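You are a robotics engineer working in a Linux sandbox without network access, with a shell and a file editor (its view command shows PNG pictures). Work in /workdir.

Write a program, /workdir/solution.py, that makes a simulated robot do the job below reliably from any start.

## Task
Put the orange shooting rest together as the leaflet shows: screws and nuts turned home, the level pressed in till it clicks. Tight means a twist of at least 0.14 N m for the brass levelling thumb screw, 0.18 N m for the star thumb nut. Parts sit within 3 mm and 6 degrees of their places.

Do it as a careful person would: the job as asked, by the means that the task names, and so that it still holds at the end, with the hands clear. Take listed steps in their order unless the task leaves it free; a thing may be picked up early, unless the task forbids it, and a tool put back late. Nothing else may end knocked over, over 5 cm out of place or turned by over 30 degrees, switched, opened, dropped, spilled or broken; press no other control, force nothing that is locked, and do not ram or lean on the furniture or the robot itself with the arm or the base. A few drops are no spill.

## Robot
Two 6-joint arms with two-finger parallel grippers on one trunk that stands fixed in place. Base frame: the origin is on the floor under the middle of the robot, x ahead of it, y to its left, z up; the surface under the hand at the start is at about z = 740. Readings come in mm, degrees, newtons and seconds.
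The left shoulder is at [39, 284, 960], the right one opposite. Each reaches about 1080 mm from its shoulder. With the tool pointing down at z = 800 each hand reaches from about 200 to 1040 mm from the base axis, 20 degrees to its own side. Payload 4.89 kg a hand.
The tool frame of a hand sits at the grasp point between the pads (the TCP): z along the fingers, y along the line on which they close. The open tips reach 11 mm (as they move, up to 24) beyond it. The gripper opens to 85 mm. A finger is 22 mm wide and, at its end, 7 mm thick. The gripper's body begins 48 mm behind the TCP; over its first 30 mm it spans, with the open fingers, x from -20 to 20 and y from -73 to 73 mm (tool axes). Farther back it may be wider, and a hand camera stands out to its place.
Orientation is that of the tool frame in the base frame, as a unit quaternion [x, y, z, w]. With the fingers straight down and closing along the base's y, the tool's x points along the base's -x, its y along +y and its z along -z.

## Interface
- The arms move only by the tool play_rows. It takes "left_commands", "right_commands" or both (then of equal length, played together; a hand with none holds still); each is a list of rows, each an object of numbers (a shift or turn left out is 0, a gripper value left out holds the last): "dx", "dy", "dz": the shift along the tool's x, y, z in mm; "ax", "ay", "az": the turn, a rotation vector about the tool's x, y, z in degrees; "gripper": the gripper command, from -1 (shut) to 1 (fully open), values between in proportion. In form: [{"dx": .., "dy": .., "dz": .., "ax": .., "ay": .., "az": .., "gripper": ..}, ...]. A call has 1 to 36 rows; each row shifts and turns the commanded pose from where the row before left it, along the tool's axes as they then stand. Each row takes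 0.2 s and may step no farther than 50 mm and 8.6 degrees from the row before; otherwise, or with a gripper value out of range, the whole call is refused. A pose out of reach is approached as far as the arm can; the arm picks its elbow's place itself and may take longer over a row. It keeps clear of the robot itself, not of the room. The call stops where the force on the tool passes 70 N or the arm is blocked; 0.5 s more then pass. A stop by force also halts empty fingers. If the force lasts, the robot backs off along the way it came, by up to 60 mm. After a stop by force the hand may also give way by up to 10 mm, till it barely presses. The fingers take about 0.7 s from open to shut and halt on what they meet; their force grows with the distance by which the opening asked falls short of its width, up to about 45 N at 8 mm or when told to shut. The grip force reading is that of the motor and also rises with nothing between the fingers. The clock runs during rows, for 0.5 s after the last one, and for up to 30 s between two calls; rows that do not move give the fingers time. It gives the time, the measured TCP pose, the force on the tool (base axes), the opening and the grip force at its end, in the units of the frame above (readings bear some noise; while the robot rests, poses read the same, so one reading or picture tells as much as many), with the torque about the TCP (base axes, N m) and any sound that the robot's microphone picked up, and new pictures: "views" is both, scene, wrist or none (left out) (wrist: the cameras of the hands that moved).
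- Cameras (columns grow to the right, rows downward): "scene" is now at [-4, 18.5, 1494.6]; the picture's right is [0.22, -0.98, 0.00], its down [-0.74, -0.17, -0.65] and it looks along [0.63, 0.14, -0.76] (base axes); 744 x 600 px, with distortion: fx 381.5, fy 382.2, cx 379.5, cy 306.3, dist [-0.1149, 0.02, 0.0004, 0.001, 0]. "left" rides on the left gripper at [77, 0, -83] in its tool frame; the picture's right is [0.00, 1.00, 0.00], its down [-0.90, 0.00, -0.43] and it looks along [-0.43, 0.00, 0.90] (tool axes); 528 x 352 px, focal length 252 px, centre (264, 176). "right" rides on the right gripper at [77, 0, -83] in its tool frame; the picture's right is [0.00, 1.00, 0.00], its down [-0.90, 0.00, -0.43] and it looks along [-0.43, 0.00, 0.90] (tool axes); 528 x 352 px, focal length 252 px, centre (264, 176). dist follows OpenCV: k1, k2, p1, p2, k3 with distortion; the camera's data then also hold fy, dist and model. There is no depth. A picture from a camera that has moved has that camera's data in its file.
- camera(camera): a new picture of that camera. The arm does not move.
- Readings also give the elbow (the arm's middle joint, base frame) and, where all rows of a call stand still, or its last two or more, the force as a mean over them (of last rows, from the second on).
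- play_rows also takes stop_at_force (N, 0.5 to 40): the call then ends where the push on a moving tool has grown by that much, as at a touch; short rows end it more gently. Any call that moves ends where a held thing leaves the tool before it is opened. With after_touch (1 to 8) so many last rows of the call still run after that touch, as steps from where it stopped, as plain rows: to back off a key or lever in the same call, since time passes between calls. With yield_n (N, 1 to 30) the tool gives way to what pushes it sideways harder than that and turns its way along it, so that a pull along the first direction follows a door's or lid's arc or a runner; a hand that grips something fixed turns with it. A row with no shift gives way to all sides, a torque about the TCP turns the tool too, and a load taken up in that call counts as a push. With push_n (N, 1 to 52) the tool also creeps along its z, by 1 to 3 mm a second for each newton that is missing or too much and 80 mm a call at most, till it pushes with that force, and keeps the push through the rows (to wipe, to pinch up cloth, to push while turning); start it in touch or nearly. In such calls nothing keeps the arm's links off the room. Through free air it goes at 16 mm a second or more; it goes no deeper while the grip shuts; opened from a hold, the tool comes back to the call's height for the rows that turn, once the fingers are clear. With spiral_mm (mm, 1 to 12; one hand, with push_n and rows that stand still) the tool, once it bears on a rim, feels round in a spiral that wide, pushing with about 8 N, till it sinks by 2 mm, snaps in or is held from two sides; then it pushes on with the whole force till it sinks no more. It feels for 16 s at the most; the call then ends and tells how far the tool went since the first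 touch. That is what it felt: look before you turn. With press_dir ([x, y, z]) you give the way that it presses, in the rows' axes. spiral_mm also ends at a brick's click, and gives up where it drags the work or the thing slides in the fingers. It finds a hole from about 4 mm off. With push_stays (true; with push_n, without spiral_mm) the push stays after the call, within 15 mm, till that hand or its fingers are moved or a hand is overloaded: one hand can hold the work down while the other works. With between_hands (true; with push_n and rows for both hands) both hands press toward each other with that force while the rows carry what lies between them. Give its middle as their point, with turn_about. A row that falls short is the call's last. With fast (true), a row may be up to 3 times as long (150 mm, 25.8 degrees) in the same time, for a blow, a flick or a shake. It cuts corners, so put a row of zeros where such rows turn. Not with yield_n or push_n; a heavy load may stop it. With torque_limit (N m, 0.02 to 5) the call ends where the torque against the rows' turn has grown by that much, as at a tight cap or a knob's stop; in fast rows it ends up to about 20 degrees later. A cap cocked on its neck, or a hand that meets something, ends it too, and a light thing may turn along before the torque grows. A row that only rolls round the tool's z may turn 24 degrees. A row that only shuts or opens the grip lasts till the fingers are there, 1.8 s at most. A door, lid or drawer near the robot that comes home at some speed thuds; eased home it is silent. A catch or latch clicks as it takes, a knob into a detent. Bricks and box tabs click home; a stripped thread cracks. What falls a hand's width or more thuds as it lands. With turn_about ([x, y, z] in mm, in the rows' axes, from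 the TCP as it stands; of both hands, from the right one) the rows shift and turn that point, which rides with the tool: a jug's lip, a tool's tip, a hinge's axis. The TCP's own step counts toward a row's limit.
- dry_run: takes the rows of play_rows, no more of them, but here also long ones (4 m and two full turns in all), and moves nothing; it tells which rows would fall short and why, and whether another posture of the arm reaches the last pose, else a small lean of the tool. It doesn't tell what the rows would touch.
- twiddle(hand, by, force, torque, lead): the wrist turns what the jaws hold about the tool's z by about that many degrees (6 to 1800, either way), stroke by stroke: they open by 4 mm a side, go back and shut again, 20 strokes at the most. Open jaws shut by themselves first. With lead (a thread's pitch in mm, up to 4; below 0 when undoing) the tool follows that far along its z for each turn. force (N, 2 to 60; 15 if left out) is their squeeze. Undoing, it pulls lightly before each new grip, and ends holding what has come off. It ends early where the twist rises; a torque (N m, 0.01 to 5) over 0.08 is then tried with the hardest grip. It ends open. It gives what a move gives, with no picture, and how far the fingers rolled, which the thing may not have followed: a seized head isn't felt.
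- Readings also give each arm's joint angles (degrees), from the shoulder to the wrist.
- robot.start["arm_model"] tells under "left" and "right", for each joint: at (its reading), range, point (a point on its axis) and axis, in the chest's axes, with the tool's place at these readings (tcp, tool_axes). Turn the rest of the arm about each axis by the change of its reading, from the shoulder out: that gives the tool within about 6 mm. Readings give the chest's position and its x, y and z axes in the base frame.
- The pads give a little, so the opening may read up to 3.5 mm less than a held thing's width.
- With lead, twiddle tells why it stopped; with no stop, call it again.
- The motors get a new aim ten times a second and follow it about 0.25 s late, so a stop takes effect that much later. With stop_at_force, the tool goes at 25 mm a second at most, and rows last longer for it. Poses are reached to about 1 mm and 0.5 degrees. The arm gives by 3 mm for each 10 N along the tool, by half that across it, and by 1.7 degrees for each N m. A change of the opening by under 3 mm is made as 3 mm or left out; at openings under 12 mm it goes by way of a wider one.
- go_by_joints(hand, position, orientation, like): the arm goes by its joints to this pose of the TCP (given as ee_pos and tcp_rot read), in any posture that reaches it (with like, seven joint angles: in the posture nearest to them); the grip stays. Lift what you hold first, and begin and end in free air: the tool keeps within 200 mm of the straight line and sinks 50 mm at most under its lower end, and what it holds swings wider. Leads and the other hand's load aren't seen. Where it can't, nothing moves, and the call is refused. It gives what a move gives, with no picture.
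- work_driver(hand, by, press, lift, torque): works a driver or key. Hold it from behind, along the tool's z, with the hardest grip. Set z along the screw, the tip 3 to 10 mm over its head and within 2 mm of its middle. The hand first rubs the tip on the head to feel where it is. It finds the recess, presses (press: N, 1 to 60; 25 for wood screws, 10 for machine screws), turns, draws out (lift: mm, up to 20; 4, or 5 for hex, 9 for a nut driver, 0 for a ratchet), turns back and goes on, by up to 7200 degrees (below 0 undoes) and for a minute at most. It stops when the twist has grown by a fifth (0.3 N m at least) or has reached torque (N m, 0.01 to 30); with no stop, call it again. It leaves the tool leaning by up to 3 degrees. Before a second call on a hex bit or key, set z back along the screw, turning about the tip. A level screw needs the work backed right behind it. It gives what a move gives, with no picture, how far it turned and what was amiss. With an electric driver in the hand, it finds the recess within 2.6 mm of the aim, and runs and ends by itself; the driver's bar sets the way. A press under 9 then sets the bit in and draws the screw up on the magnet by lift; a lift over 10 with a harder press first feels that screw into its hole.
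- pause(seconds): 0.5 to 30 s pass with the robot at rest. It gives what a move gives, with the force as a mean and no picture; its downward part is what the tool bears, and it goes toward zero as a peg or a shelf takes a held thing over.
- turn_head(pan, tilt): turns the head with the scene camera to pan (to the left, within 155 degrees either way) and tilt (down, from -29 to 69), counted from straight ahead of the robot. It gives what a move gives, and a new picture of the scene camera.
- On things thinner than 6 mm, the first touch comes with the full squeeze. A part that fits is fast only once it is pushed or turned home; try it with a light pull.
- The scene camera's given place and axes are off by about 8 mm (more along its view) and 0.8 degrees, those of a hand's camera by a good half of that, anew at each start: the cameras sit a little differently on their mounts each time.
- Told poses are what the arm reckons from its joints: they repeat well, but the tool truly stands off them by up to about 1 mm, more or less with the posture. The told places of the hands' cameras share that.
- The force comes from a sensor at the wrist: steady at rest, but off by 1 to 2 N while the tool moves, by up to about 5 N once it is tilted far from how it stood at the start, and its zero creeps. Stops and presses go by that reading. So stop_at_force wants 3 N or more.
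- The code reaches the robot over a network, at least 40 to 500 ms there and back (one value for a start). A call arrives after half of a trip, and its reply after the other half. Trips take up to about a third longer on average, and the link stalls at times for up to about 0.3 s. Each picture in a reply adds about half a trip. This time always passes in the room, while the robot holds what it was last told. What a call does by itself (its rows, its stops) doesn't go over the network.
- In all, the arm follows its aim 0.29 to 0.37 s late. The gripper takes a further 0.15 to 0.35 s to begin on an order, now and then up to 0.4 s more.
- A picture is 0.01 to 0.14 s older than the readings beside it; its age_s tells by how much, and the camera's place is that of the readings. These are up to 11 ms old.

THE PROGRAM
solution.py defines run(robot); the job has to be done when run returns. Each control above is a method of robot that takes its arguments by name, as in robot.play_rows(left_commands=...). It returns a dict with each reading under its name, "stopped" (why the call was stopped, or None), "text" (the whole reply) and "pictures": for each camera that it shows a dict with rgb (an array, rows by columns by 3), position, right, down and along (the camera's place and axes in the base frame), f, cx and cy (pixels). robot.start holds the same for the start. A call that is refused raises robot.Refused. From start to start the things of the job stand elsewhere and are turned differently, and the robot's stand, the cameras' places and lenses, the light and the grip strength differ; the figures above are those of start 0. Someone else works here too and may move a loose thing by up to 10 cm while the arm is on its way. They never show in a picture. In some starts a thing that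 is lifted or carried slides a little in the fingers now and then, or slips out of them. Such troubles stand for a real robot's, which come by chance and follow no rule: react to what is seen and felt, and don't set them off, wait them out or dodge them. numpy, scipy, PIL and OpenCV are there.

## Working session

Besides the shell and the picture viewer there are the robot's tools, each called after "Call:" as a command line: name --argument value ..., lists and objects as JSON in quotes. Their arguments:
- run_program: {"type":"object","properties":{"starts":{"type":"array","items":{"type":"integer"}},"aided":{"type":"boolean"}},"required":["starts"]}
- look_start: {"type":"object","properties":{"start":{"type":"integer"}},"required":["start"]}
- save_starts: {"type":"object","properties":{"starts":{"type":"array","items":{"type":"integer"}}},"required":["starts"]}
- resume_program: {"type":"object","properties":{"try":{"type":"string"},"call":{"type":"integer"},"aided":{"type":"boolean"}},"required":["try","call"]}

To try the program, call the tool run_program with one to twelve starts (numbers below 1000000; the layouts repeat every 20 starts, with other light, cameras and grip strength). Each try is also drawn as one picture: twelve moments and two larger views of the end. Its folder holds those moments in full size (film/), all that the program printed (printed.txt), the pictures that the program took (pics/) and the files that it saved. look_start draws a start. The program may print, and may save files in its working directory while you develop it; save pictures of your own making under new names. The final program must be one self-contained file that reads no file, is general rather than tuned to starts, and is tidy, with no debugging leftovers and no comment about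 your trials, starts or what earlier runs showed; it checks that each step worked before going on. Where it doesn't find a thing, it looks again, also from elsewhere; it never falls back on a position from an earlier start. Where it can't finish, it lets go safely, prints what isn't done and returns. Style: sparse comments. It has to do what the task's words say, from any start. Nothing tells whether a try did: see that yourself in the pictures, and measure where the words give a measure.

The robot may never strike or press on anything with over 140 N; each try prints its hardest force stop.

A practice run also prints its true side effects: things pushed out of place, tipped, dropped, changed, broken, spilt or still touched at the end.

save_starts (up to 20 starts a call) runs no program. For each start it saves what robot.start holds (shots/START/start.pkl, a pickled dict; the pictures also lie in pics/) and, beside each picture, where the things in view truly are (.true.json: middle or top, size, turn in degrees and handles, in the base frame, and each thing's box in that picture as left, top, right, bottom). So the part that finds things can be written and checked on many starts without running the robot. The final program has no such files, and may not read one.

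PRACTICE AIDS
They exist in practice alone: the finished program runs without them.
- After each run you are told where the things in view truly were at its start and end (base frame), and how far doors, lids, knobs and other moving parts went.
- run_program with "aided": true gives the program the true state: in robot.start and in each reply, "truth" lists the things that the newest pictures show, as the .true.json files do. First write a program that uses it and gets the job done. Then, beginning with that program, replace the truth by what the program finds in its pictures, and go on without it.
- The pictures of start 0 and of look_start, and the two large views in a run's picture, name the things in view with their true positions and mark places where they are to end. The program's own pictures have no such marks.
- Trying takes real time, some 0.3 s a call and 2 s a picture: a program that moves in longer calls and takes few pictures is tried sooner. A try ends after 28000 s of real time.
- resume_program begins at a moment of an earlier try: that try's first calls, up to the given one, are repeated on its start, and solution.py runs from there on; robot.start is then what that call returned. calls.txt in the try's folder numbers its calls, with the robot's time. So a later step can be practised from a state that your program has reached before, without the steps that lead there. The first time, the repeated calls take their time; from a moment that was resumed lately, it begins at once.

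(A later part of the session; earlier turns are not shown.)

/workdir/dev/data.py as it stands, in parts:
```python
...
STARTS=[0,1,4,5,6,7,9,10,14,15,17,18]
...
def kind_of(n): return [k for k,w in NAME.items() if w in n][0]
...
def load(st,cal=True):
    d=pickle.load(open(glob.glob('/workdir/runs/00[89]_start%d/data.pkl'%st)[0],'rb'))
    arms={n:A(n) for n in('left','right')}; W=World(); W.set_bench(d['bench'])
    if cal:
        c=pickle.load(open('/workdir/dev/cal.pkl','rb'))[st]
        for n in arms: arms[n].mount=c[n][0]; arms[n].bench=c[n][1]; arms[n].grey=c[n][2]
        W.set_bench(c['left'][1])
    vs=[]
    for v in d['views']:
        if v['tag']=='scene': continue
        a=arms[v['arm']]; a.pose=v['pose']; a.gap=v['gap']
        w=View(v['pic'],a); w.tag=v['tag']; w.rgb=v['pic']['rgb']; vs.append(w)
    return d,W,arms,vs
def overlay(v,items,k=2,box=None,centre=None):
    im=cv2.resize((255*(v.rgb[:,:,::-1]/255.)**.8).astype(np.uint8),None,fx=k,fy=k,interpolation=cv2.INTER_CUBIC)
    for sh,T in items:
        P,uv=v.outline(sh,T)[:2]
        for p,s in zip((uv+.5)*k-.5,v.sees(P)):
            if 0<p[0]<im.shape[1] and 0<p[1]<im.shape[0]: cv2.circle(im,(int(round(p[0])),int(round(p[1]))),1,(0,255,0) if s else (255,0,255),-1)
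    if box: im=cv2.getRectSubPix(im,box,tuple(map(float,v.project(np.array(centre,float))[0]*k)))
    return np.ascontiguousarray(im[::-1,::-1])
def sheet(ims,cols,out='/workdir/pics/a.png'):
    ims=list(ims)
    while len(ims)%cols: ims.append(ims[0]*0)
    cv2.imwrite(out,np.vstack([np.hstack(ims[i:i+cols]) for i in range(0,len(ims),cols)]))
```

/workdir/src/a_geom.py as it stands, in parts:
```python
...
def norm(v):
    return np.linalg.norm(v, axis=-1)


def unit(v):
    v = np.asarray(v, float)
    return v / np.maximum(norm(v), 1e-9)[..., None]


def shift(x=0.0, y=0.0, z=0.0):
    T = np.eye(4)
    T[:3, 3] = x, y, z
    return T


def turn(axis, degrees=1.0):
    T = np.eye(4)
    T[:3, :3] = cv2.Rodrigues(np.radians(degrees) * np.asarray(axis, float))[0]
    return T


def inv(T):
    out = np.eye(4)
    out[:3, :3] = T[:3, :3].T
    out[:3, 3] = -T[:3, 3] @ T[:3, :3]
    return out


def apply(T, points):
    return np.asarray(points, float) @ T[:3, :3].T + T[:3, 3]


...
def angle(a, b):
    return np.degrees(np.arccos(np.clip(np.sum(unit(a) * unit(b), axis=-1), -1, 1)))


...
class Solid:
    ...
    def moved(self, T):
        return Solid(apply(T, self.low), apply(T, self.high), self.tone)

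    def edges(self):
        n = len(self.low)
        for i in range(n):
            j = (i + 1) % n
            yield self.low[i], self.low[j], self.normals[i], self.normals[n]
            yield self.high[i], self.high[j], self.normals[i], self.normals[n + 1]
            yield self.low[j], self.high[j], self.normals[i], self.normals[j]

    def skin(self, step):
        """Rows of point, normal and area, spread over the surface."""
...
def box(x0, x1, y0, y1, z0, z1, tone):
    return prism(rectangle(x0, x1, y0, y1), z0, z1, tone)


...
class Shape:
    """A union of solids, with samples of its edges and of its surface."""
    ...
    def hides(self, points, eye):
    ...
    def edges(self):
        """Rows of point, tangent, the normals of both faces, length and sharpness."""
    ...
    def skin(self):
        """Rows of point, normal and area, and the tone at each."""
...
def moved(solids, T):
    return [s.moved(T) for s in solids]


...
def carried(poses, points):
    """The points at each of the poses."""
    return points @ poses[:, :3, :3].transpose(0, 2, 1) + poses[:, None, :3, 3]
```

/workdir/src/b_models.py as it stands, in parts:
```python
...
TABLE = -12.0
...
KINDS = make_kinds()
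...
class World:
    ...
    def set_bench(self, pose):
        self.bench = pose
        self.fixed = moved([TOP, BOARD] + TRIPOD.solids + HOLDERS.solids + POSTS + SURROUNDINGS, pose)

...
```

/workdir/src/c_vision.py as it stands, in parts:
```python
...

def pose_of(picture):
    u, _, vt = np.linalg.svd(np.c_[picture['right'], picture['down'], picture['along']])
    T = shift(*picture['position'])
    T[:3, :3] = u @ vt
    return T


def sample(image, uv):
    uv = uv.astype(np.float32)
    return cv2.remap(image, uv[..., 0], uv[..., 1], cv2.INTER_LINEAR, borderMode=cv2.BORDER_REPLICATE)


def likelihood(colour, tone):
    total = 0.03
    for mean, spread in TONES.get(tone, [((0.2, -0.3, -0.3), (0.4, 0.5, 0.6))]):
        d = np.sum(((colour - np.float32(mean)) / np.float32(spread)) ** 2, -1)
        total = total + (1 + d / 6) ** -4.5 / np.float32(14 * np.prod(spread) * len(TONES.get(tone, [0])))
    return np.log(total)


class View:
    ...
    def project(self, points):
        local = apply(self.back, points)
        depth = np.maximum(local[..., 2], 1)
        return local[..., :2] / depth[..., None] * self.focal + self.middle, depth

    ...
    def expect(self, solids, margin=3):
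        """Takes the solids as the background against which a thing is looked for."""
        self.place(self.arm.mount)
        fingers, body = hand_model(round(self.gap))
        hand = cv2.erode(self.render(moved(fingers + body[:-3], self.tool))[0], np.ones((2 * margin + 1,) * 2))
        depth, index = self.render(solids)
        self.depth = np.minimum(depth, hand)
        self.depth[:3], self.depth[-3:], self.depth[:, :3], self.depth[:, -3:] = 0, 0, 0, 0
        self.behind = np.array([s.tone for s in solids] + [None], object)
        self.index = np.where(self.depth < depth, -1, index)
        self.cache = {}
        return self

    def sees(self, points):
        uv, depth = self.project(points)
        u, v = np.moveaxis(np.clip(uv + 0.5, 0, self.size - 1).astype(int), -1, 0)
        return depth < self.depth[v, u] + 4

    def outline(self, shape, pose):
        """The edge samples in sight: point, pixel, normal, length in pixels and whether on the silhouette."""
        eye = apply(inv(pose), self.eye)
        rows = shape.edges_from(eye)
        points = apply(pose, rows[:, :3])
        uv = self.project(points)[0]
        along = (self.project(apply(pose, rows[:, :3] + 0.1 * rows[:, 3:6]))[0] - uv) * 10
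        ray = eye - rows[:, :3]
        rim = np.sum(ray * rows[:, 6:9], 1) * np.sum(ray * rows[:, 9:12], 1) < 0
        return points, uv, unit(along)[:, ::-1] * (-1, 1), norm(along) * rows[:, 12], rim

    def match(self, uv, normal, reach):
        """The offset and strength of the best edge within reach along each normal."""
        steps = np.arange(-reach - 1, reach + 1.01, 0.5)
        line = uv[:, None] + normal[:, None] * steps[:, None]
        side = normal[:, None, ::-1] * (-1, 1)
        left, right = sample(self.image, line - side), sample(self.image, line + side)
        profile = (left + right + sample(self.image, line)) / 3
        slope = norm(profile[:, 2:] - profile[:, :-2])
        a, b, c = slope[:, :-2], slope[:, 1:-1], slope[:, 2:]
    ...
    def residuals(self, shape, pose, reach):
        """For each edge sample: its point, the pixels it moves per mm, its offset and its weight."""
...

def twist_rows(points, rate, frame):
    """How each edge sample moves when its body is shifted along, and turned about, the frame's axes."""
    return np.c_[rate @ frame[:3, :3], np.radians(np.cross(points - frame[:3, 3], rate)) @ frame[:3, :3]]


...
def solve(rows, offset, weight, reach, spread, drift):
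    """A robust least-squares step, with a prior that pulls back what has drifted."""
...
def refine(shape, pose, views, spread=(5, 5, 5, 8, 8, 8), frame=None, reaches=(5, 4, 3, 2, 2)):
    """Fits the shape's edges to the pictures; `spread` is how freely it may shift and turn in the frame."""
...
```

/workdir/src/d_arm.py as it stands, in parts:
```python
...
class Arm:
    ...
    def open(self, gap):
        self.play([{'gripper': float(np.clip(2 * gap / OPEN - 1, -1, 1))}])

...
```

View /workdir/pics/a.png

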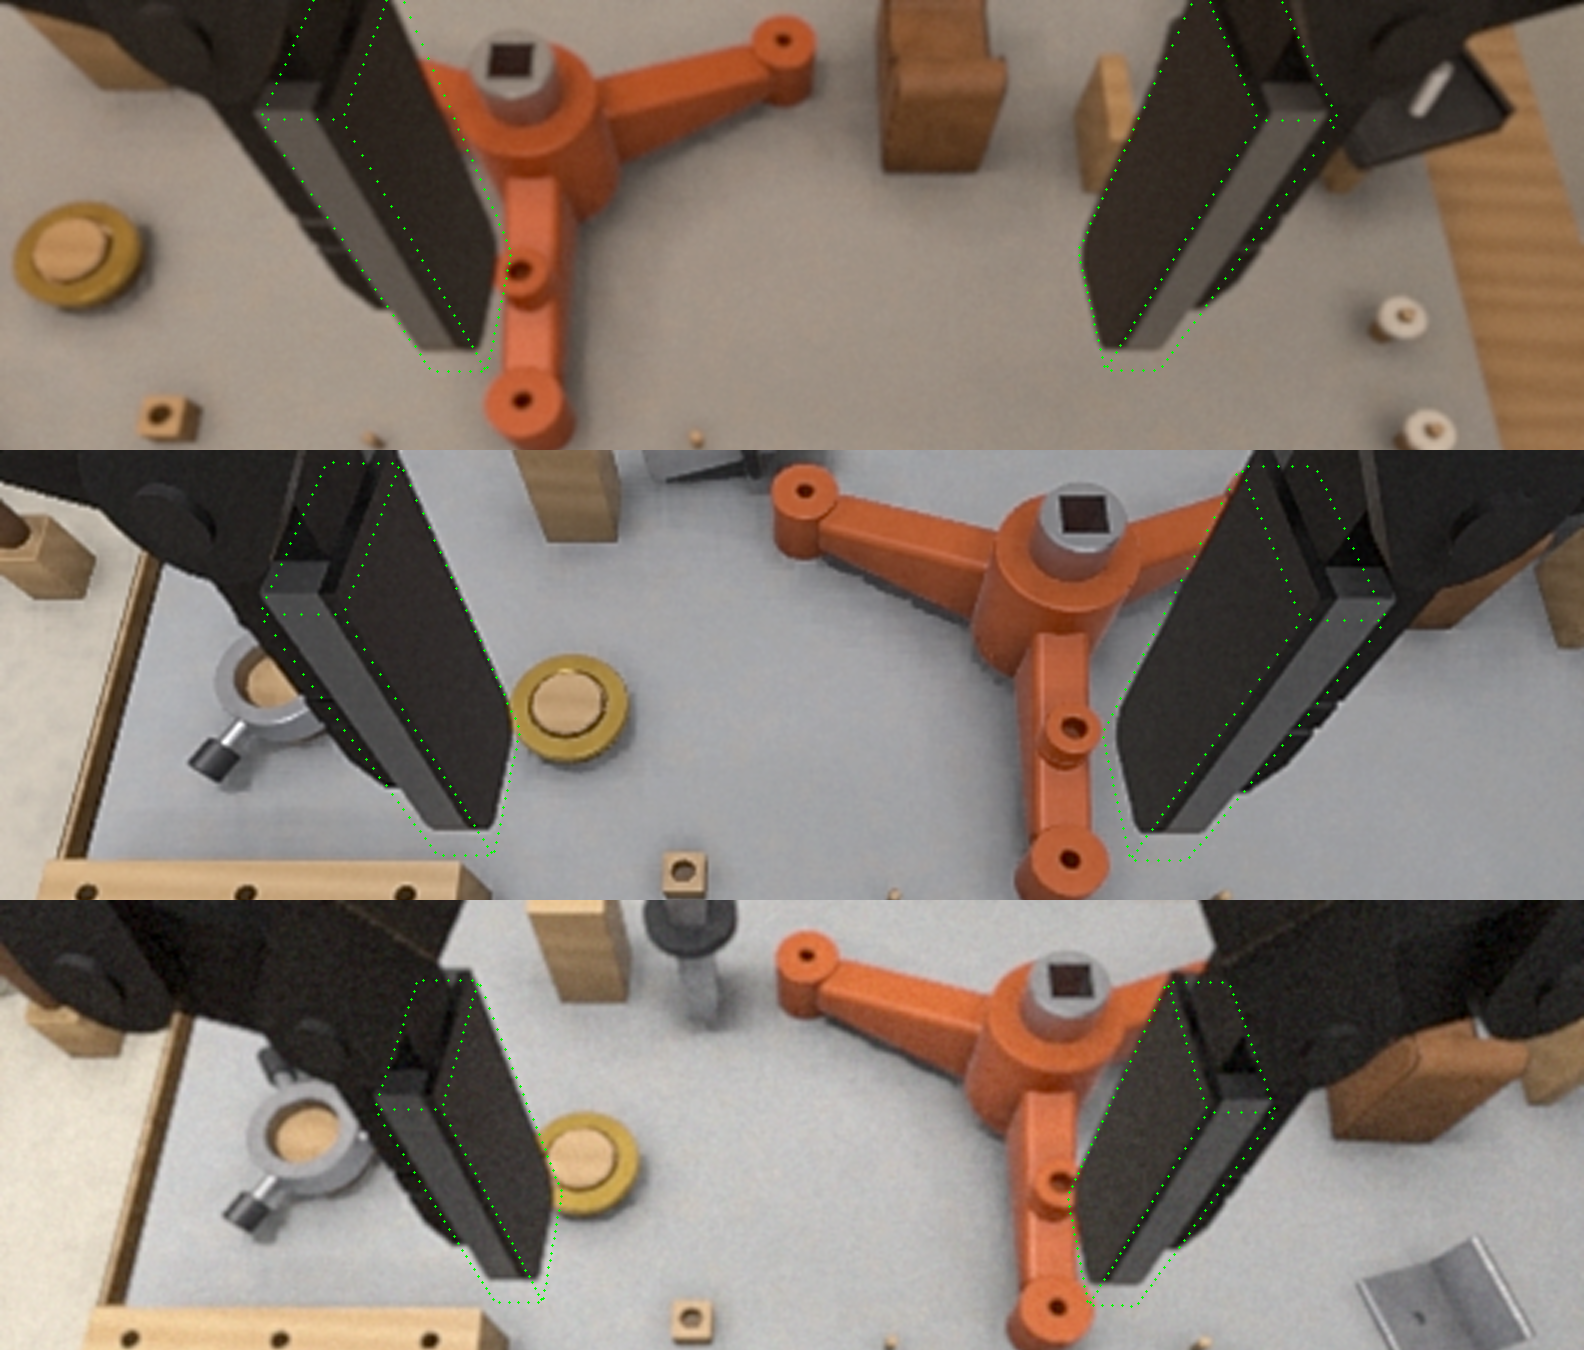

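```bash
cd /workdir/dev && cat > t3.py <<'EOF'
from data import *
def build(p):
    y0,y1,x0,x1,z0,z1=p
    return Shape([box(x0,x1,y0,y1,z0,z1,None),box(x0,x1,-y1,-y0,z0,z1,None)],step=1.5)
allv=[]
for st in STARTS:
    d,W,arms,vs=load(st)
    for n in arms:
        V=[v for v in vs if v.arm.name==n and v.tag=='cal']
        for v in V: v.depth=np.full((352,528),3000.); v.depth[-3:]=0
        allv.append((st,n,V,np.zeros(6)))
p=np.array([42.9,50,-11,11,-28.5,8.5])
for it,reach in enumerate((6,5,4,3,2,2,2)):
    sh=build(p); H=np.zeros((6,6)); g=np.zeros(6)
    for st,n,V,x in allv:
        for k in range(2):
            J=[];r=[];w=[];K=[]
            for v in V:
                T=v.tool@shift(*x[:3])
                P,rate,off,wt=v.residuals(sh,T,reach); L=apply(inv(T),P); R=rate@T[:3,:3]
                J.append(R); r.append(off); w.append(wt)
                s=np.sign(L[:,1])
                K.append(np.c_[(abs(abs(L[:,1])-p[0])<.01)*s*R[:,1],(abs(abs(L[:,1])-p[1])<.01)*s*R[:,1],(abs(L[:,0]-p[2])<.01)*R[:,0],(abs(L[:,0]-p[3])<.01)*R[:,0],(abs(L[:,2]-p[4])<.01)*R[:,2],(abs(L[:,2]-p[5])<.01)*R[:,2]])
            J,r,w,K=map(np.concatenate,(J,r,w,K))
            if k==0: x[:3]+=solve(J,r,w,reach,(2,2,2),x[:3])
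        w=w/(1+(r/.3/reach)**2); 
        A_=K-J@np.linalg.solve(J.T@(J*w[:,None])+np.eye(3)*5,J.T@(K*w[:,None]))
        H+=A_.T@(A_*w[:,None]); g+=A_.T@(w*r)
    p+=np.linalg.solve(H+np.eye(6)*20,g)
    m=np.mean([a[3] for a in allv],0); p[2:4]+=m[0]; p[4:]+=m[2]
    for a in allv: a[3][[0,2]]-=m[[0,2]]
    print(p,m[:3],np.std([a[3] for a in allv],0)[:3])
for a in allv: print(a[0],a[1],a[3][:3],end=';')
print(np.mean([a[2][0].arm.mount[:3,3] for a in allv],0))
sheet([overlay(a[2][0],[(build(p),a[2][0].tool@shift(*a[3][:3]))],3)[:450] for a in allv[5:14:4]],1)
EOF
python3 t3.py
```

```text
[ 44.56  51.43 -11.79  11.46 -27.86  10.53] [-0.03  0.1   0.64] [0.29 0.08 0.23]
[ 43.81  50.54 -13.78   9.76 -26.15  12.3 ] [-1.06  0.08  0.94] [0.38 0.14 0.4 ]
[ 45.72  52.49 -14.1   10.31 -26.64  13.49] [0.14 0.12 0.15] [0.4  0.16 0.53]
[ 44.7   51.52 -15.45   8.82 -25.4   14.38] [-0.84  0.11  0.62] [0.59 0.15 0.65]
[ 45.02  51.84 -15.66   8.68 -25.26  14.75] [-0.1   0.12  0.14] [0.58 0.16 0.7 ]
[ 45.21  52.   -16.     8.34 -24.96  15.18] [-0.23  0.13  0.22] [0.58 0.19 0.77]
[ 45.47  52.25 -16.28   8.11 -24.77  15.59] [-0.16  0.13  0.18] [0.59 0.22 0.83]
0 left [-0.81  0.45  0.31];0 right [ 0.49 -0.24 -0.89];1 left [-1.15 -0.29  0.72];1 right [0.81 0.36 0.69];4 left [ 0.88  0.2  -0.29];4 right [-0.19  0.09  0.14];5 left [ 0.03 -0.02 -1.67];5 right [0.02 0.13 0.07];6 left [ 0.14  0.39 -1.36];6 right [-0.67  0.3   1.19];7 left [-0.1  -0.13 -1.08];7 right [ 0.25 -0.24  0.17];9 left [-0.86  0.28  1.29];9 right [0.45 0.2  0.69];10 left [-0.13 -0.24  0.49];10 right [ 0.06  0.39 -0.32];14 left [ 0.13  0.21 -0.95];14 right [ 0.4   0.05 -0.12];15 left [-1.02  0.26 -0.31];15 right [0.51 0.42 1.27];17 left [-0.03  0.1  -0.36];17 right [ 0.82  0.17 -0.4 ];18 left [-0.73 -0.04  1.26];18 right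 [ 0.7   0.3  -0.54];[-0.06 -0.38 -0.01]
```

View /workdir/pics/a.png

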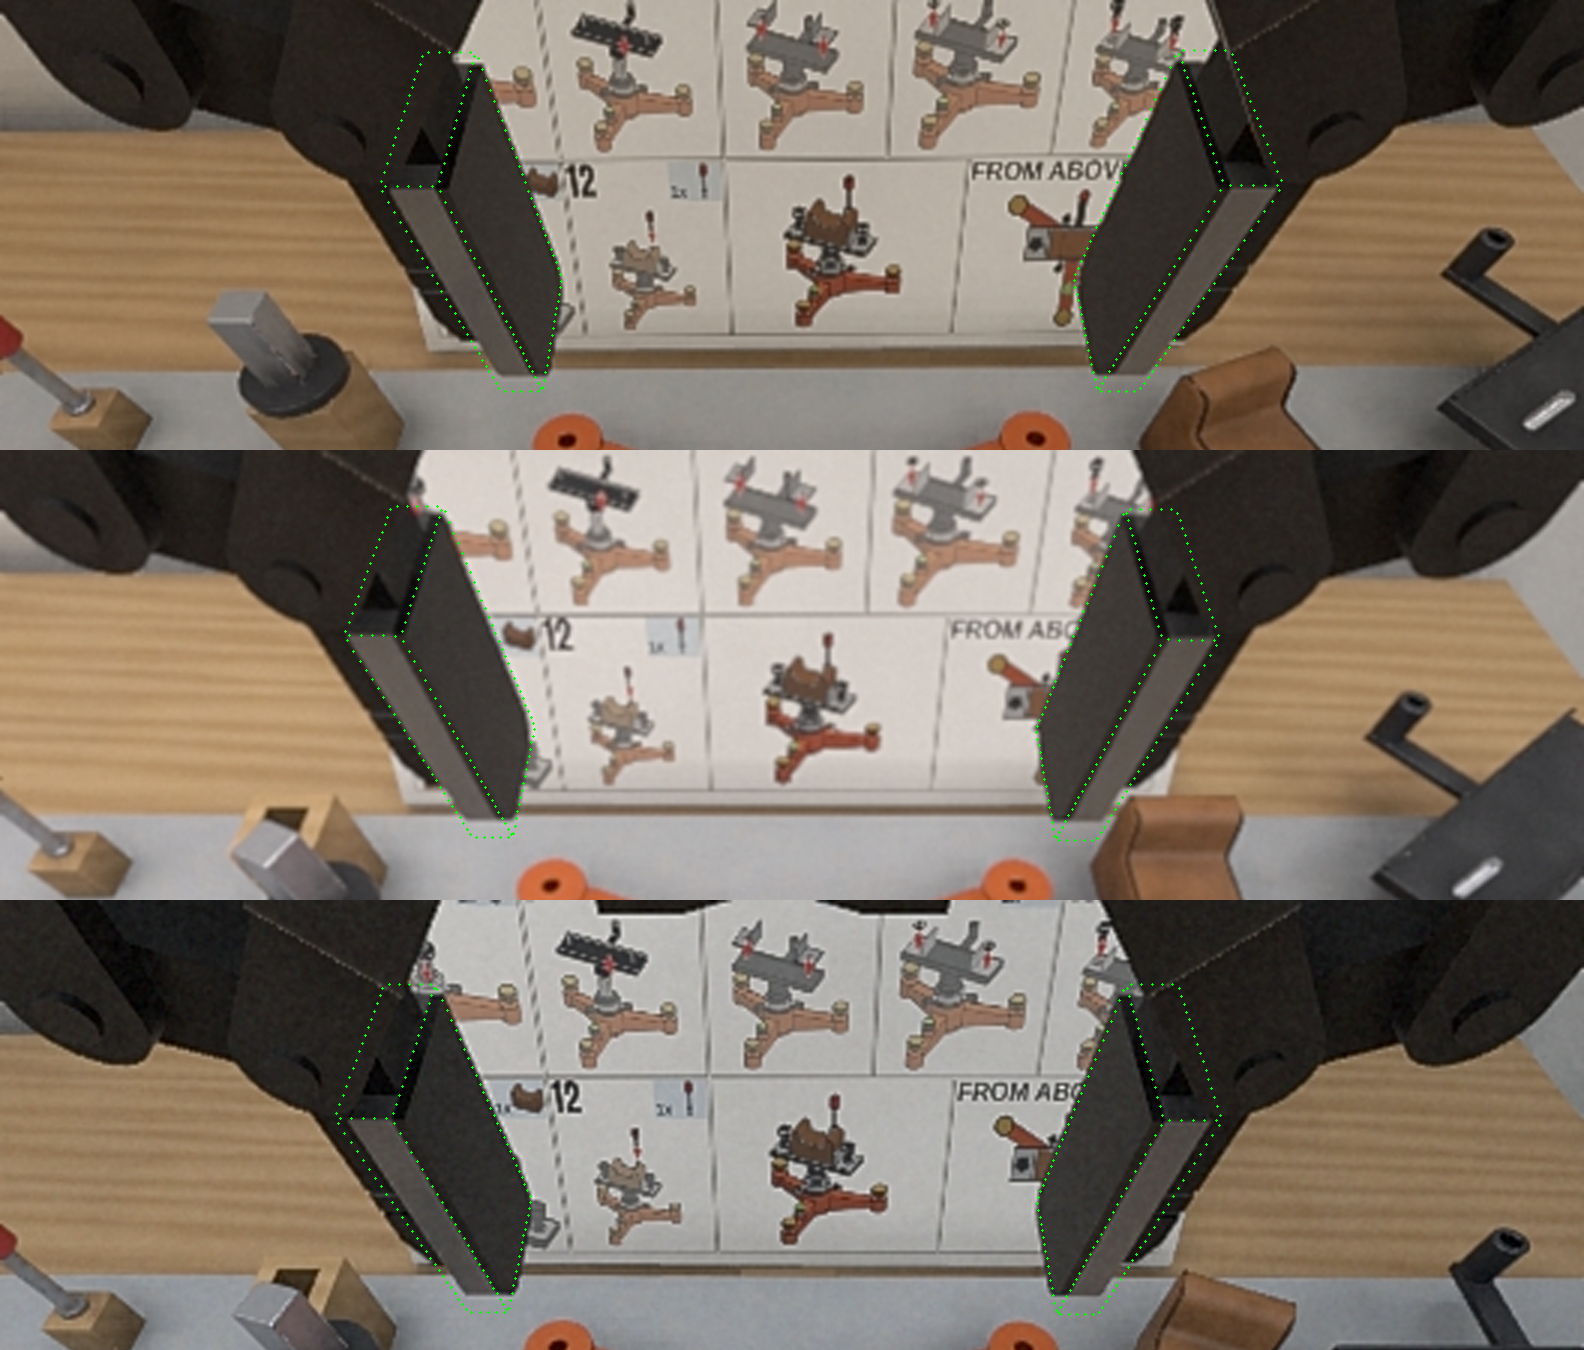

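```bash
cd /workdir/dev && cat > t3.py <<'EOF'
from data import *
def build(p):
    y,z,tilt,t,L,x=p
    s=box(-x,x,0,t,-L,0,None).moved(shift(0,y,z)@turn(X,tilt))
    return Shape([s,s.moved(turn(Z,180))],step=1.52)
allv=[]
for st in STARTS:
    d,W,arms,vs=load(st)
    for n in arms:
        V=[v for v in vs if v.arm.name==n and v.tag=='cal']
        for v in V: v.depth=np.full((352,528),3000.); v.depth[-3:]=0
        allv.append((st,n,V,np.zeros(6)))
from scipy.spatial import cKDTree
p=np.array([42.9,7.5,0,7,37.5,11.])
for it,reach in enumerate((7,6,5,4,3,3,2,2,2,2)):
    sh=build(p); H=np.zeros((6,6)); g=np.zeros(6); tree=cKDTree(sh.edges[:,:3])
    D=np.array([(build(p+np.eye(6)[k]*1e-3).edges[:,:3]-sh.edges[:,:3])*1e3 for k in range(6)])
    for st,n,V,x in allv:
        for k in range(2):
            J=[];r=[];w=[];K=[]
            for v in V:
                T=v.tool@shift(*x[:3])
                P,rate,off,wt=v.residuals(sh,T,reach); L=apply(inv(T),P); R=rate@T[:3,:3]
                i=tree.query(L)[1]; wt=wt*(L[:,2]>p[1]-33)*((abs(L[:,1])<p[0]+3)|(L[:,0]>5))
                J.append(R); r.append(off); w.append(wt); K.append(np.sum(D[:,i]*R,2).T)
            J,r,w,K=map(np.concatenate,(J,r,w,K))
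            if k==0 and it>2: x[:3]+=solve(J,r,w,reach,(.5,.5,.5),x[:3])
        w=w/(1+(r/.3/reach)**2); 
        H+=K.T@(K*w[:,None]); g+=K.T@(w*r)
    p+=np.linalg.solve(H+np.diag([1,1,1,1,1e6,100]),g)
    m=np.mean([a[3] for a in allv],0)
    for a in allv: a[3][[0,1,2]]-=m[[0,1,2]]
    print(p,m[:3],np.std([a[3] for a in allv],0)[:3])
for a in allv: print(a[0],a[1],a[3][:3],end=';')
sheet([overlay(a[2][0],[(build(p),a[2][0].tool@shift(*a[3][:3]))],3)[:450] for a in allv[5:10:4]],1)
EOF
python3 t3.py
```

```text
[42.72  7.68  0.86  6.34 37.5  11.39] [0. 0. 0.] [0. 0. 0.]
[42.68  7.99  1.17  5.99 37.5  11.57] [0. 0. 0.] [0. 0. 0.]
[42.69  8.36  1.23  5.79 37.5  11.66] [0. 0. 0.] [0. 0. 0.]
[42.81  8.73  0.99  5.63 37.5  11.74] [0.02 0.12 0.91] [0.23 0.14 0.45]
[42.89  9.01  0.82  5.53 37.5  11.79] [0.02 0.1  0.82] [0.31 0.18 0.63]
[42.96  9.26  0.66  5.44 37.5  11.83] [0.02 0.1  0.78] [0.4  0.2  0.69]
[43.02  9.47  0.53  5.37 37.5  11.87] [0.01 0.07 0.59] [0.47 0.22 0.7 ]
[43.07  9.65  0.41  5.31 37.5  11.91] [0.   0.07 0.54] [0.5  0.24 0.72]
[43.1   9.8   0.32  5.26 37.5  11.93] [-0.    0.07  0.49] [0.51 0.26 0.73]
[43.13  9.93  0.24  5.23 37.5  11.95] [-0.01  0.08  0.46] [0.52 0.28 0.71]
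0 left [-0.17  0.04  0.44];0 right [-0.46 -0.23 -1.37];1 left [-0.2  -0.2   0.43];1 right [ 1.25  0.02 -0.25];4 left [0.13 0.14 0.8 ];4 right [ 0.3  -0.18  0.31];5 left [-0.27 -0.63 -0.5 ];5 right [-0.79 -0.11  0.01];6 left [ 0.09  0.14 -0.82];6 right [0.86 0.14 0.52];7 left [ 1.05  0.04 -0.5 ];7 right [-1.04 -0.23 -0.5 ];9 left [-0.02 -0.01  0.82];9 right [-0.11 -0.08  0.18];10 left [ 0.11 -0.06  0.12];10 right [ 0.2  -0.27  0.2 ];14 left [-0.61  0.06 -0.18];14 right [ 0.1   0.92 -1.85];15 left [-0.23  0.04 -0.36];15 right [0.12 0.22 1.23];17 left [-0.32 -0.29 -0.01];17 right [-0.41  0.31  0.47];18 left [ 0.29 -0.07  1.11];18 right [ 0.12  0.31 -0.3 ];
```

View /workdir/pics/a.png

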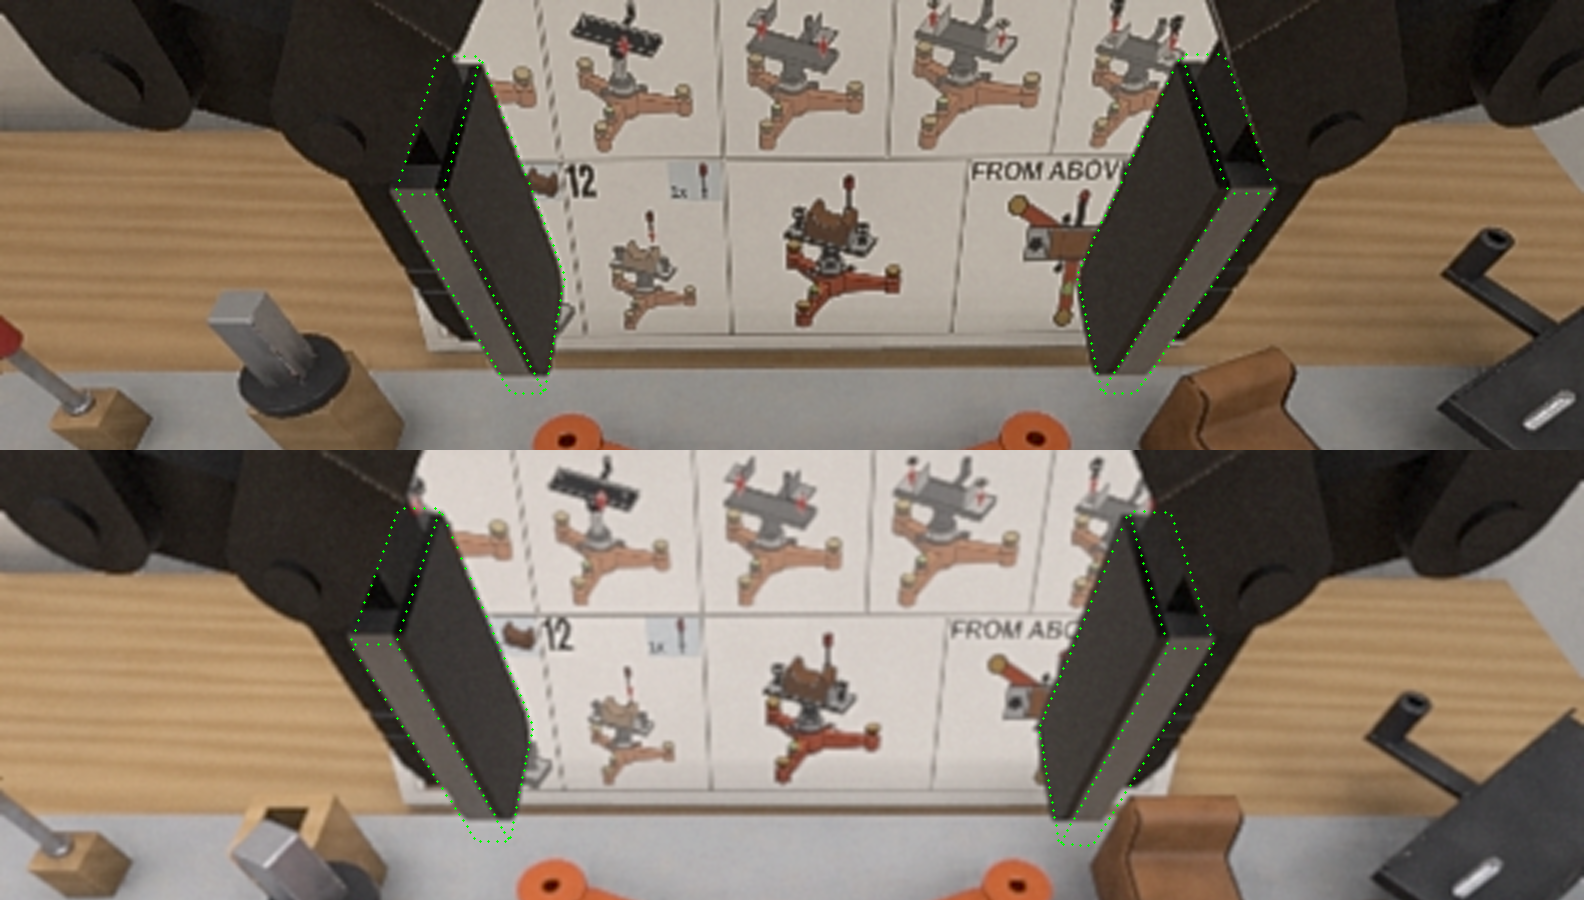

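```bash
cd /workdir && python3 - <<'EOF'
s=open('src/c_vision.py').read()
s=s.replace('''        self.index = np.where(self.depth < depth, -1, index)
        self.cache = {}
        return self
''','''        self.index = np.where(self.depth < depth, -1, index)
        self.maps = {}
        return self

    @functools.cached_property
    def colour(self):
        """Log red/green, log blue/green and log brightness, counted from the board's grey."""
        logs = 2 * np.log(self.image) - self.arm.grey
        return np.dstack([logs[..., 0] - logs[..., 1], logs[..., 2] - logs[..., 1], logs[..., 1]]).astype(np.float32)

    @functools.cached_property
    def grain(self):
        """The strength of edges, times the cosine and sine of twice their direction."""
        dx, dy = (cv2.Sobel(self.image, -1, k, 1 - k, scale=0.125) for k in (1, 0))
        xx, xy, yy = (np.sum(a * b, -1) for a, b in ((dx, dx), (dx, dy), (dy, dy)))
        return np.dstack([xx - yy, 2 * xy]) / (xx + yy + 0.02 ** 2)[..., None]

    def evidence(self, tone):
        """For each pixel, from -1 to 1: how much more it looks like this tone than like the background."""
        if None not in self.maps:
            self.maps[None] = np.zeros(self.depth.shape, np.float32)
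            for behind in set(self.behind):
                where = cv2.dilate((self.behind == behind)[self.index].astype(np.uint8), np.ones((3, 3))) > 0
                self.maps[None][where] = np.maximum(self.maps[None][where], likelihood(self.colour[where], behind))
        if tone not in self.maps:
            self.maps[tone] = np.tanh(np.log(likelihood(self.colour, tone) / self.maps[None]) / 3)
        return self.maps[tone]
''')
s=s.replace("    return np.log(total)\n","    return total\n")
s=s.replace('''def twist_rows(''','''    def surface(self, shape, pose):
        """The surface samples that face the camera: point, pixel, area in pixels and tone."""
        rows, tones = shape.skin
        eye = apply(inv(pose), self.eye)
        facing = np.sum(unit(eye - rows[:, :3]) * rows[:, 3:6], 1)
        keep = np.nonzero((facing > 0.15) & (tones != None))[0]
        keep = keep[~shape.hides(rows[keep, :3], eye)]
        points = apply(pose, rows[keep, :3])
        uv, depth = self.project(points)
        return points, uv, rows[keep, 6] * facing[keep] * (self.focal / depth) ** 2, tones[keep]

    def support(self, shape, pose):
        """The evidence for the shape at this pose, and the most that there could be in sight."""
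        points, uv, normal, length, rim = self.outline(shape, pose)
        length = length * self.sees(points)
        if length.sum() < 5:
            return 0.0, 0.0
        offset, strength = self.match(uv, normal, 2)
        doubt = np.where(rim, 0.35, 0.2)
        found, most = length @ (strength * np.exp(-offset ** 2 / 2) - doubt), length @ (1 - doubt)
        points, uv, area, tones = self.surface(shape, pose)
        area = area * self.sees(points) * AREA * norm(points.mean(0) - self.eye) / self.focal
        for tone in set(tones):
            found += area[tones == tone] @ sample(self.evidence(tone), uv[None, tones == tone])[0]
        return found, most + area.sum()


def twist_rows(''').replace("\n\n\n    def surface","\n\n    def surface")
s=s.replace("def pose_of(","AREA = 0.12\n\n\ndef pose_of(").replace("}\n\n\nAREA","}\nAREA")
s+='''

def support(shape, pose, views):
    found, most = np.sum([v.support(shape, pose) for v in views], 0)
    return found, found / max(most, 60)


def sweep(shape, poses, offsets, views, cell):
    """The rough evidence for the shape at each pose, shifted by each offset."""
    centre = apply(poses[0], shape.centre)
    scores = np.zeros((len(poses), len(offsets)), np.float32)
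    for view in views:
        middle, depth = view.project(centre)
        pixels = cell * view.focal / depth
        moves = np.rint((view.project(centre + offsets)[0] - middle) / pixels).astype(int)
        reach = abs(moves).max()
        half = int(1.6 * shape.radius / cell) + reach + 3
        grid = middle + pixels * np.moveaxis(np.mgrid[-half:half + 1, -half:half + 1], 0, -1)[..., ::-1]
        free = (view.depth > depth - 0.6 * shape.radius).astype(np.float32)
        tones = list(set(shape.skin[1]) - {None})
        layers = [view.grain[..., 0], view.grain[..., 1], 1] + [view.evidence(t) for t in tones]
        layers = [sample(cv2.GaussianBlur(free * a, (0, 0), 0.6 * pixels), grid) for a in layers]
        windows = sliding_window_view(np.array(layers), (2 * reach + 1,) * 2, (1, 2))
        for i, pose in enumerate(poses):
            _, edge_uv, n, length, rim = view.outline(shape, pose)
            _, uv, area, tone = view.surface(shape, pose)
            length = length * np.where(rim, 1, 0.6) * max(1, pixels / 2)
            weights = np.r_[length * (n[:, 0] ** 2 - n[:, 1] ** 2), length * 2 * n[:, 0] * n[:, 1], -0.1 * length,
                            area * AREA * depth / view.focal]
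            layer = np.r_[np.repeat([0, 1, 2], len(n)), [3 + tones.index(t) for t in tone]].astype(int)
            at = np.rint((np.vstack([edge_uv] * 3 + [uv]) - middle) / pixels).astype(int) + half - reach
            u, v = np.clip(at, 0, windows.shape[1] - 1).T
            plane = np.tensordot(weights.astype(np.float32), windows[layer, v, u], 1)
            scores[i] += plane[moves[:, 1] + reach, moves[:, 0] + reach]
    return scores


def best_fit(shape, poses, offsets, scores, views, count, **options):
    """Refines the most promising of the swept poses; gives the best one, its evidence and its quality."""
    fits = []
    for i in np.argsort(-scores.max(1))[:count]:
        pose = refine(shape, shift(*offsets[scores[i].argmax()]) @ poses[i], views, **options)
        fits.append((pose, *support(shape, pose, views)))
    return max(fits, key=lambda fit: fit[1])


@functools.cache
def attitudes(kind, wobbling):
    """The ways in which a part may lie, spaced closely enough for a sweep."""
    step = 15 if kind.shape.radius < 60 else 10
    tilts = [np.eye(4)]
    for tilt in range(14, kind.wobble + 7, 14) if wobbling else ():
        tilts += [turn((np.cos(a), np.sin(a), 0), tilt) for a in np.radians(range(0, 360, 60 if tilt < 20 else 45))]
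    found = np.zeros((0, 4, 4))
    for rest in kind.rests:
        for tilt, yaw in itertools.product(tilts if rest is kind.rests[0] else tilts[:1], range(0, 360, step)):
            T = turn(Z, yaw) @ tilt @ rest
            if np.einsum('aij,bij->ab', found, T @ kind.symmetry).max(initial=0) < 2 + 2 * np.cos(np.radians(0.6 * step)):
                found = np.concatenate([found, [T]])
    return found


def recognise(kind, views, centre, span, world, thorough=True):
    """Looks for a part that lies in any way near a point."""
    shape = kind.rough
    cell = max(2.0, shape.radius / 16, min(norm(v.eye - centre) for v in views) / 140)
    poses = np.array([shift(*centre) @ T @ shift(*-shape.centre) for T in attitudes(kind, thorough)])
    steps = np.arange(-round(span / cell), round(span / cell) + 1) * cell
    low = world.bench[2, 3] + TABLE - centre[2]
    heights = np.arange(low + 1, low + shape.radius + 32, cell)
    offsets = np.array(list(itertools.product(steps, steps, heights)))
    scores = sweep(shape, poses, offsets, views, cell)
    corners = carried(poses, shape.corners[::1 + len(shape.corners) // 60])
    floor = np.array([(corners[..., 2] - world.floor(corners + (x, y, 0))).min(1) for x in steps for y in steps])
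    hover = (floor.T[:, :, None] + heights).reshape(len(poses), -1)
    scores -= abs(scores).max() * (np.clip(-hover / cell - 1.5, 0, 3) * 0.1 + np.clip(hover / cell - 1.5, 0, 3) * 0.03)
    return best_fit(kind.shape, poses, offsets, scores, views, 8 if thorough else 3)
'''
open('src/c_vision.py','w').write(s)
EOF
cd dev && sed -i "s/arms\[n\].grey=c\[n\]\[2\]/arms[n].grey=np.log((np.exp(c[n][2])-1)\/255+.01)/" data.py && cat > t4.py <<'EOF'
from data import *
res={}
for st in map(int,sys.argv[2:]) if len(sys.argv)>2 else STARTS:
    d,W,arms,vs=load(st); ims=[]
    for t in d['truth']:
        key=(t['name'],tuple(t['centre'])); V=[v for v in vs if v.tag==key]
        if not V: continue
        k=KINDS[kind_of(t['name'])]
        if sys.argv[1]!='all' and k.name not in sys.argv[1]: continue
        t0=time.time(); W.set_bench(V[0].arm.bench)
        for v in V: v.expect(W.fixed)
        c=np.array(t['centre'])+np.random.default_rng(1).uniform(-5,5,3)
        T,e,q=recognise(k,V,c,12,W)
        ce=apply(T,k.shape.centre)-t['centre']; tilt=angle(T[:3,2],Z)
        P=apply(T,k.shape.corners); hov=(P[:,2]-W.floor(P)).min()
        print(st,'%-7s'%k.name,'e %5.0f q %.2f'%(e,q),ce.round(1),'tilt %.0f/%d'%(tilt,t['tilt']),'yaw %.0f/%d'%(np.degrees(np.arctan2(T[1,0],T[0,0])),t['yaw']),'hov %.1f'%hov,'%.1fs'%(time.time()-t0))
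        res[st,key]=T
        s=min(3,280/(k.shape.radius*2*1.5))
        ims+=[overlay(v,[(k.shape,T)],s,(260,220),apply(T,k.shape.centre)) for v in V[:2]]
    if ims: sheet(ims,6,'/workdir/pics/r%d.png'%st)
try: old=pickle.load(open('fits.pkl','rb'))
except Exception: old={}
old.update(res); pickle.dump(old,open('fits.pkl','wb'))
EOF
python3 t4.py all 7 5
```

```text
7 column  e  1203 q 0.62 [0.6 0.6 1.3] tilt 0/0 yaw -0/1 hov 0.8 0.5s
7 cradle  e  4007 q 0.56 [ 4.5 -2.9 -2.2] tilt 17/27 yaw -42/-129 hov -5.4 2.7s
7 jaw     e   713 q 0.28 [ 0.7 -0.3 -0.4] tilt 1/0 yaw -74/106 hov 0.2 1.4s
7 jaw     e  1379 q 0.60 [ 1.3 -0.2  0.3] tilt 17/17 yaw -115/64 hov 1.0 1.3s
7 bag     e  3061 q 0.59 [ 0.9 -0.3 -0.1] tilt 0/0 yaw -2/-3 hov 1.3 0.6s
7 screw   e   517 q 0.48 [1.  0.7 1. ] tilt 71/72 yaw -146/27 hov 0.5 0.5s
7 screw   e   485 q 0.42 [0.7 0.2 0.9] tilt 72/72 yaw 143/-47 hov 0.4 0.4s
7 screw   e   692 q 0.56 [ 1.4 -0.1 -0.8] tilt 90/90 yaw 82/-161 hov 0.2 0.4s
7 level   e   574 q 0.66 [ 0.9 -0.1 -0.1] tilt 1/0 yaw -3/-35 hov 0.1 0.3s
7 nut     e   570 q 0.57 [1.3 1.7 1.7] tilt 0/0 yaw 53/142 hov 0.6 0.4s
7 nut     e   564 q 0.56 [1.9 0.4 1.8] tilt 1/0 yaw 3/21 hov 0.6 0.4s
5 ring    e  1544 q 0.75 [ 0.4 -0.4  1.3] tilt 1/0 yaw -176/-90 hov 9.7 0.3s
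5 wheel   e  1526 q 0.50 [ 0.6 -0.8  1.3] tilt 0/0 yaw 0/-90 hov 7.8 1.4s
5 column  e  1092 q 0.40 [ 0.8 -0.3  1.7] tilt 78/77 yaw -127/51 hov -0.3 0.4s
5 cradle  e  5894 q 0.78 [-0.2 -0.9  0.8] tilt 5/5 yaw -23/-113 hov 0.2 2.2s
5 pin     e   634 q 0.66 [ 0.6 -0.3  2.5] tilt 0/0 yaw 0/-90 hov 5.5 0.4s
5 jaw     e  1137 q 0.50 [-0.2 -0.8  0.7] tilt 22/22 yaw 76/-104 hov 0.8 1.3s
5 washer  e   331 q 0.62 [ 0.1 -1.3  1.1] tilt 2/0 yaw 45/-90 hov 12.1 0.2s
5 jaw     e  1900 q 0.76 [ 0.3 -2.   0.9] tilt 1/0 yaw 91/-89 hov 0.5 1.5s
5 washer  e   300 q 0.56 [ 0.2 -1.2  1.1] tilt 2/0 yaw -179/-90 hov 12.0 0.2s
5 bag     e  2858 q 0.56 [ 0.2 -1.3  1.3] tilt 1/0 yaw -0/0 hov 1.2 0.5s
5 screw   e   647 q 0.50 [ 0.5 -0.6  1.6] tilt 72/72 yaw 79/-79 hov 0.5 0.4s
5 screw   e   572 q 0.45 [ 1.  -0.1  2.4] tilt 75/72 yaw 167/60 hov 0.9 0.4s
5 screw   e   649 q 0.45 [0.9 0.1 1.6] tilt 88/90 yaw -62/45 hov 0.8 0.5s
5 level   e   618 q 0.64 [ 0.2 -0.5  2.2] tilt 1/0 yaw -4/30 hov 0.1 0.4s
5 nut     e   171 q 0.15 [-0.7  0.6  3.8] tilt 2/0 yaw -4/82 hov 1.7 0.4s
5 nut     e   598 q 0.60 [ 1.1 -0.5  0.8] tilt 1/0 yaw 37/-161 hov -0.0 0.4s
```

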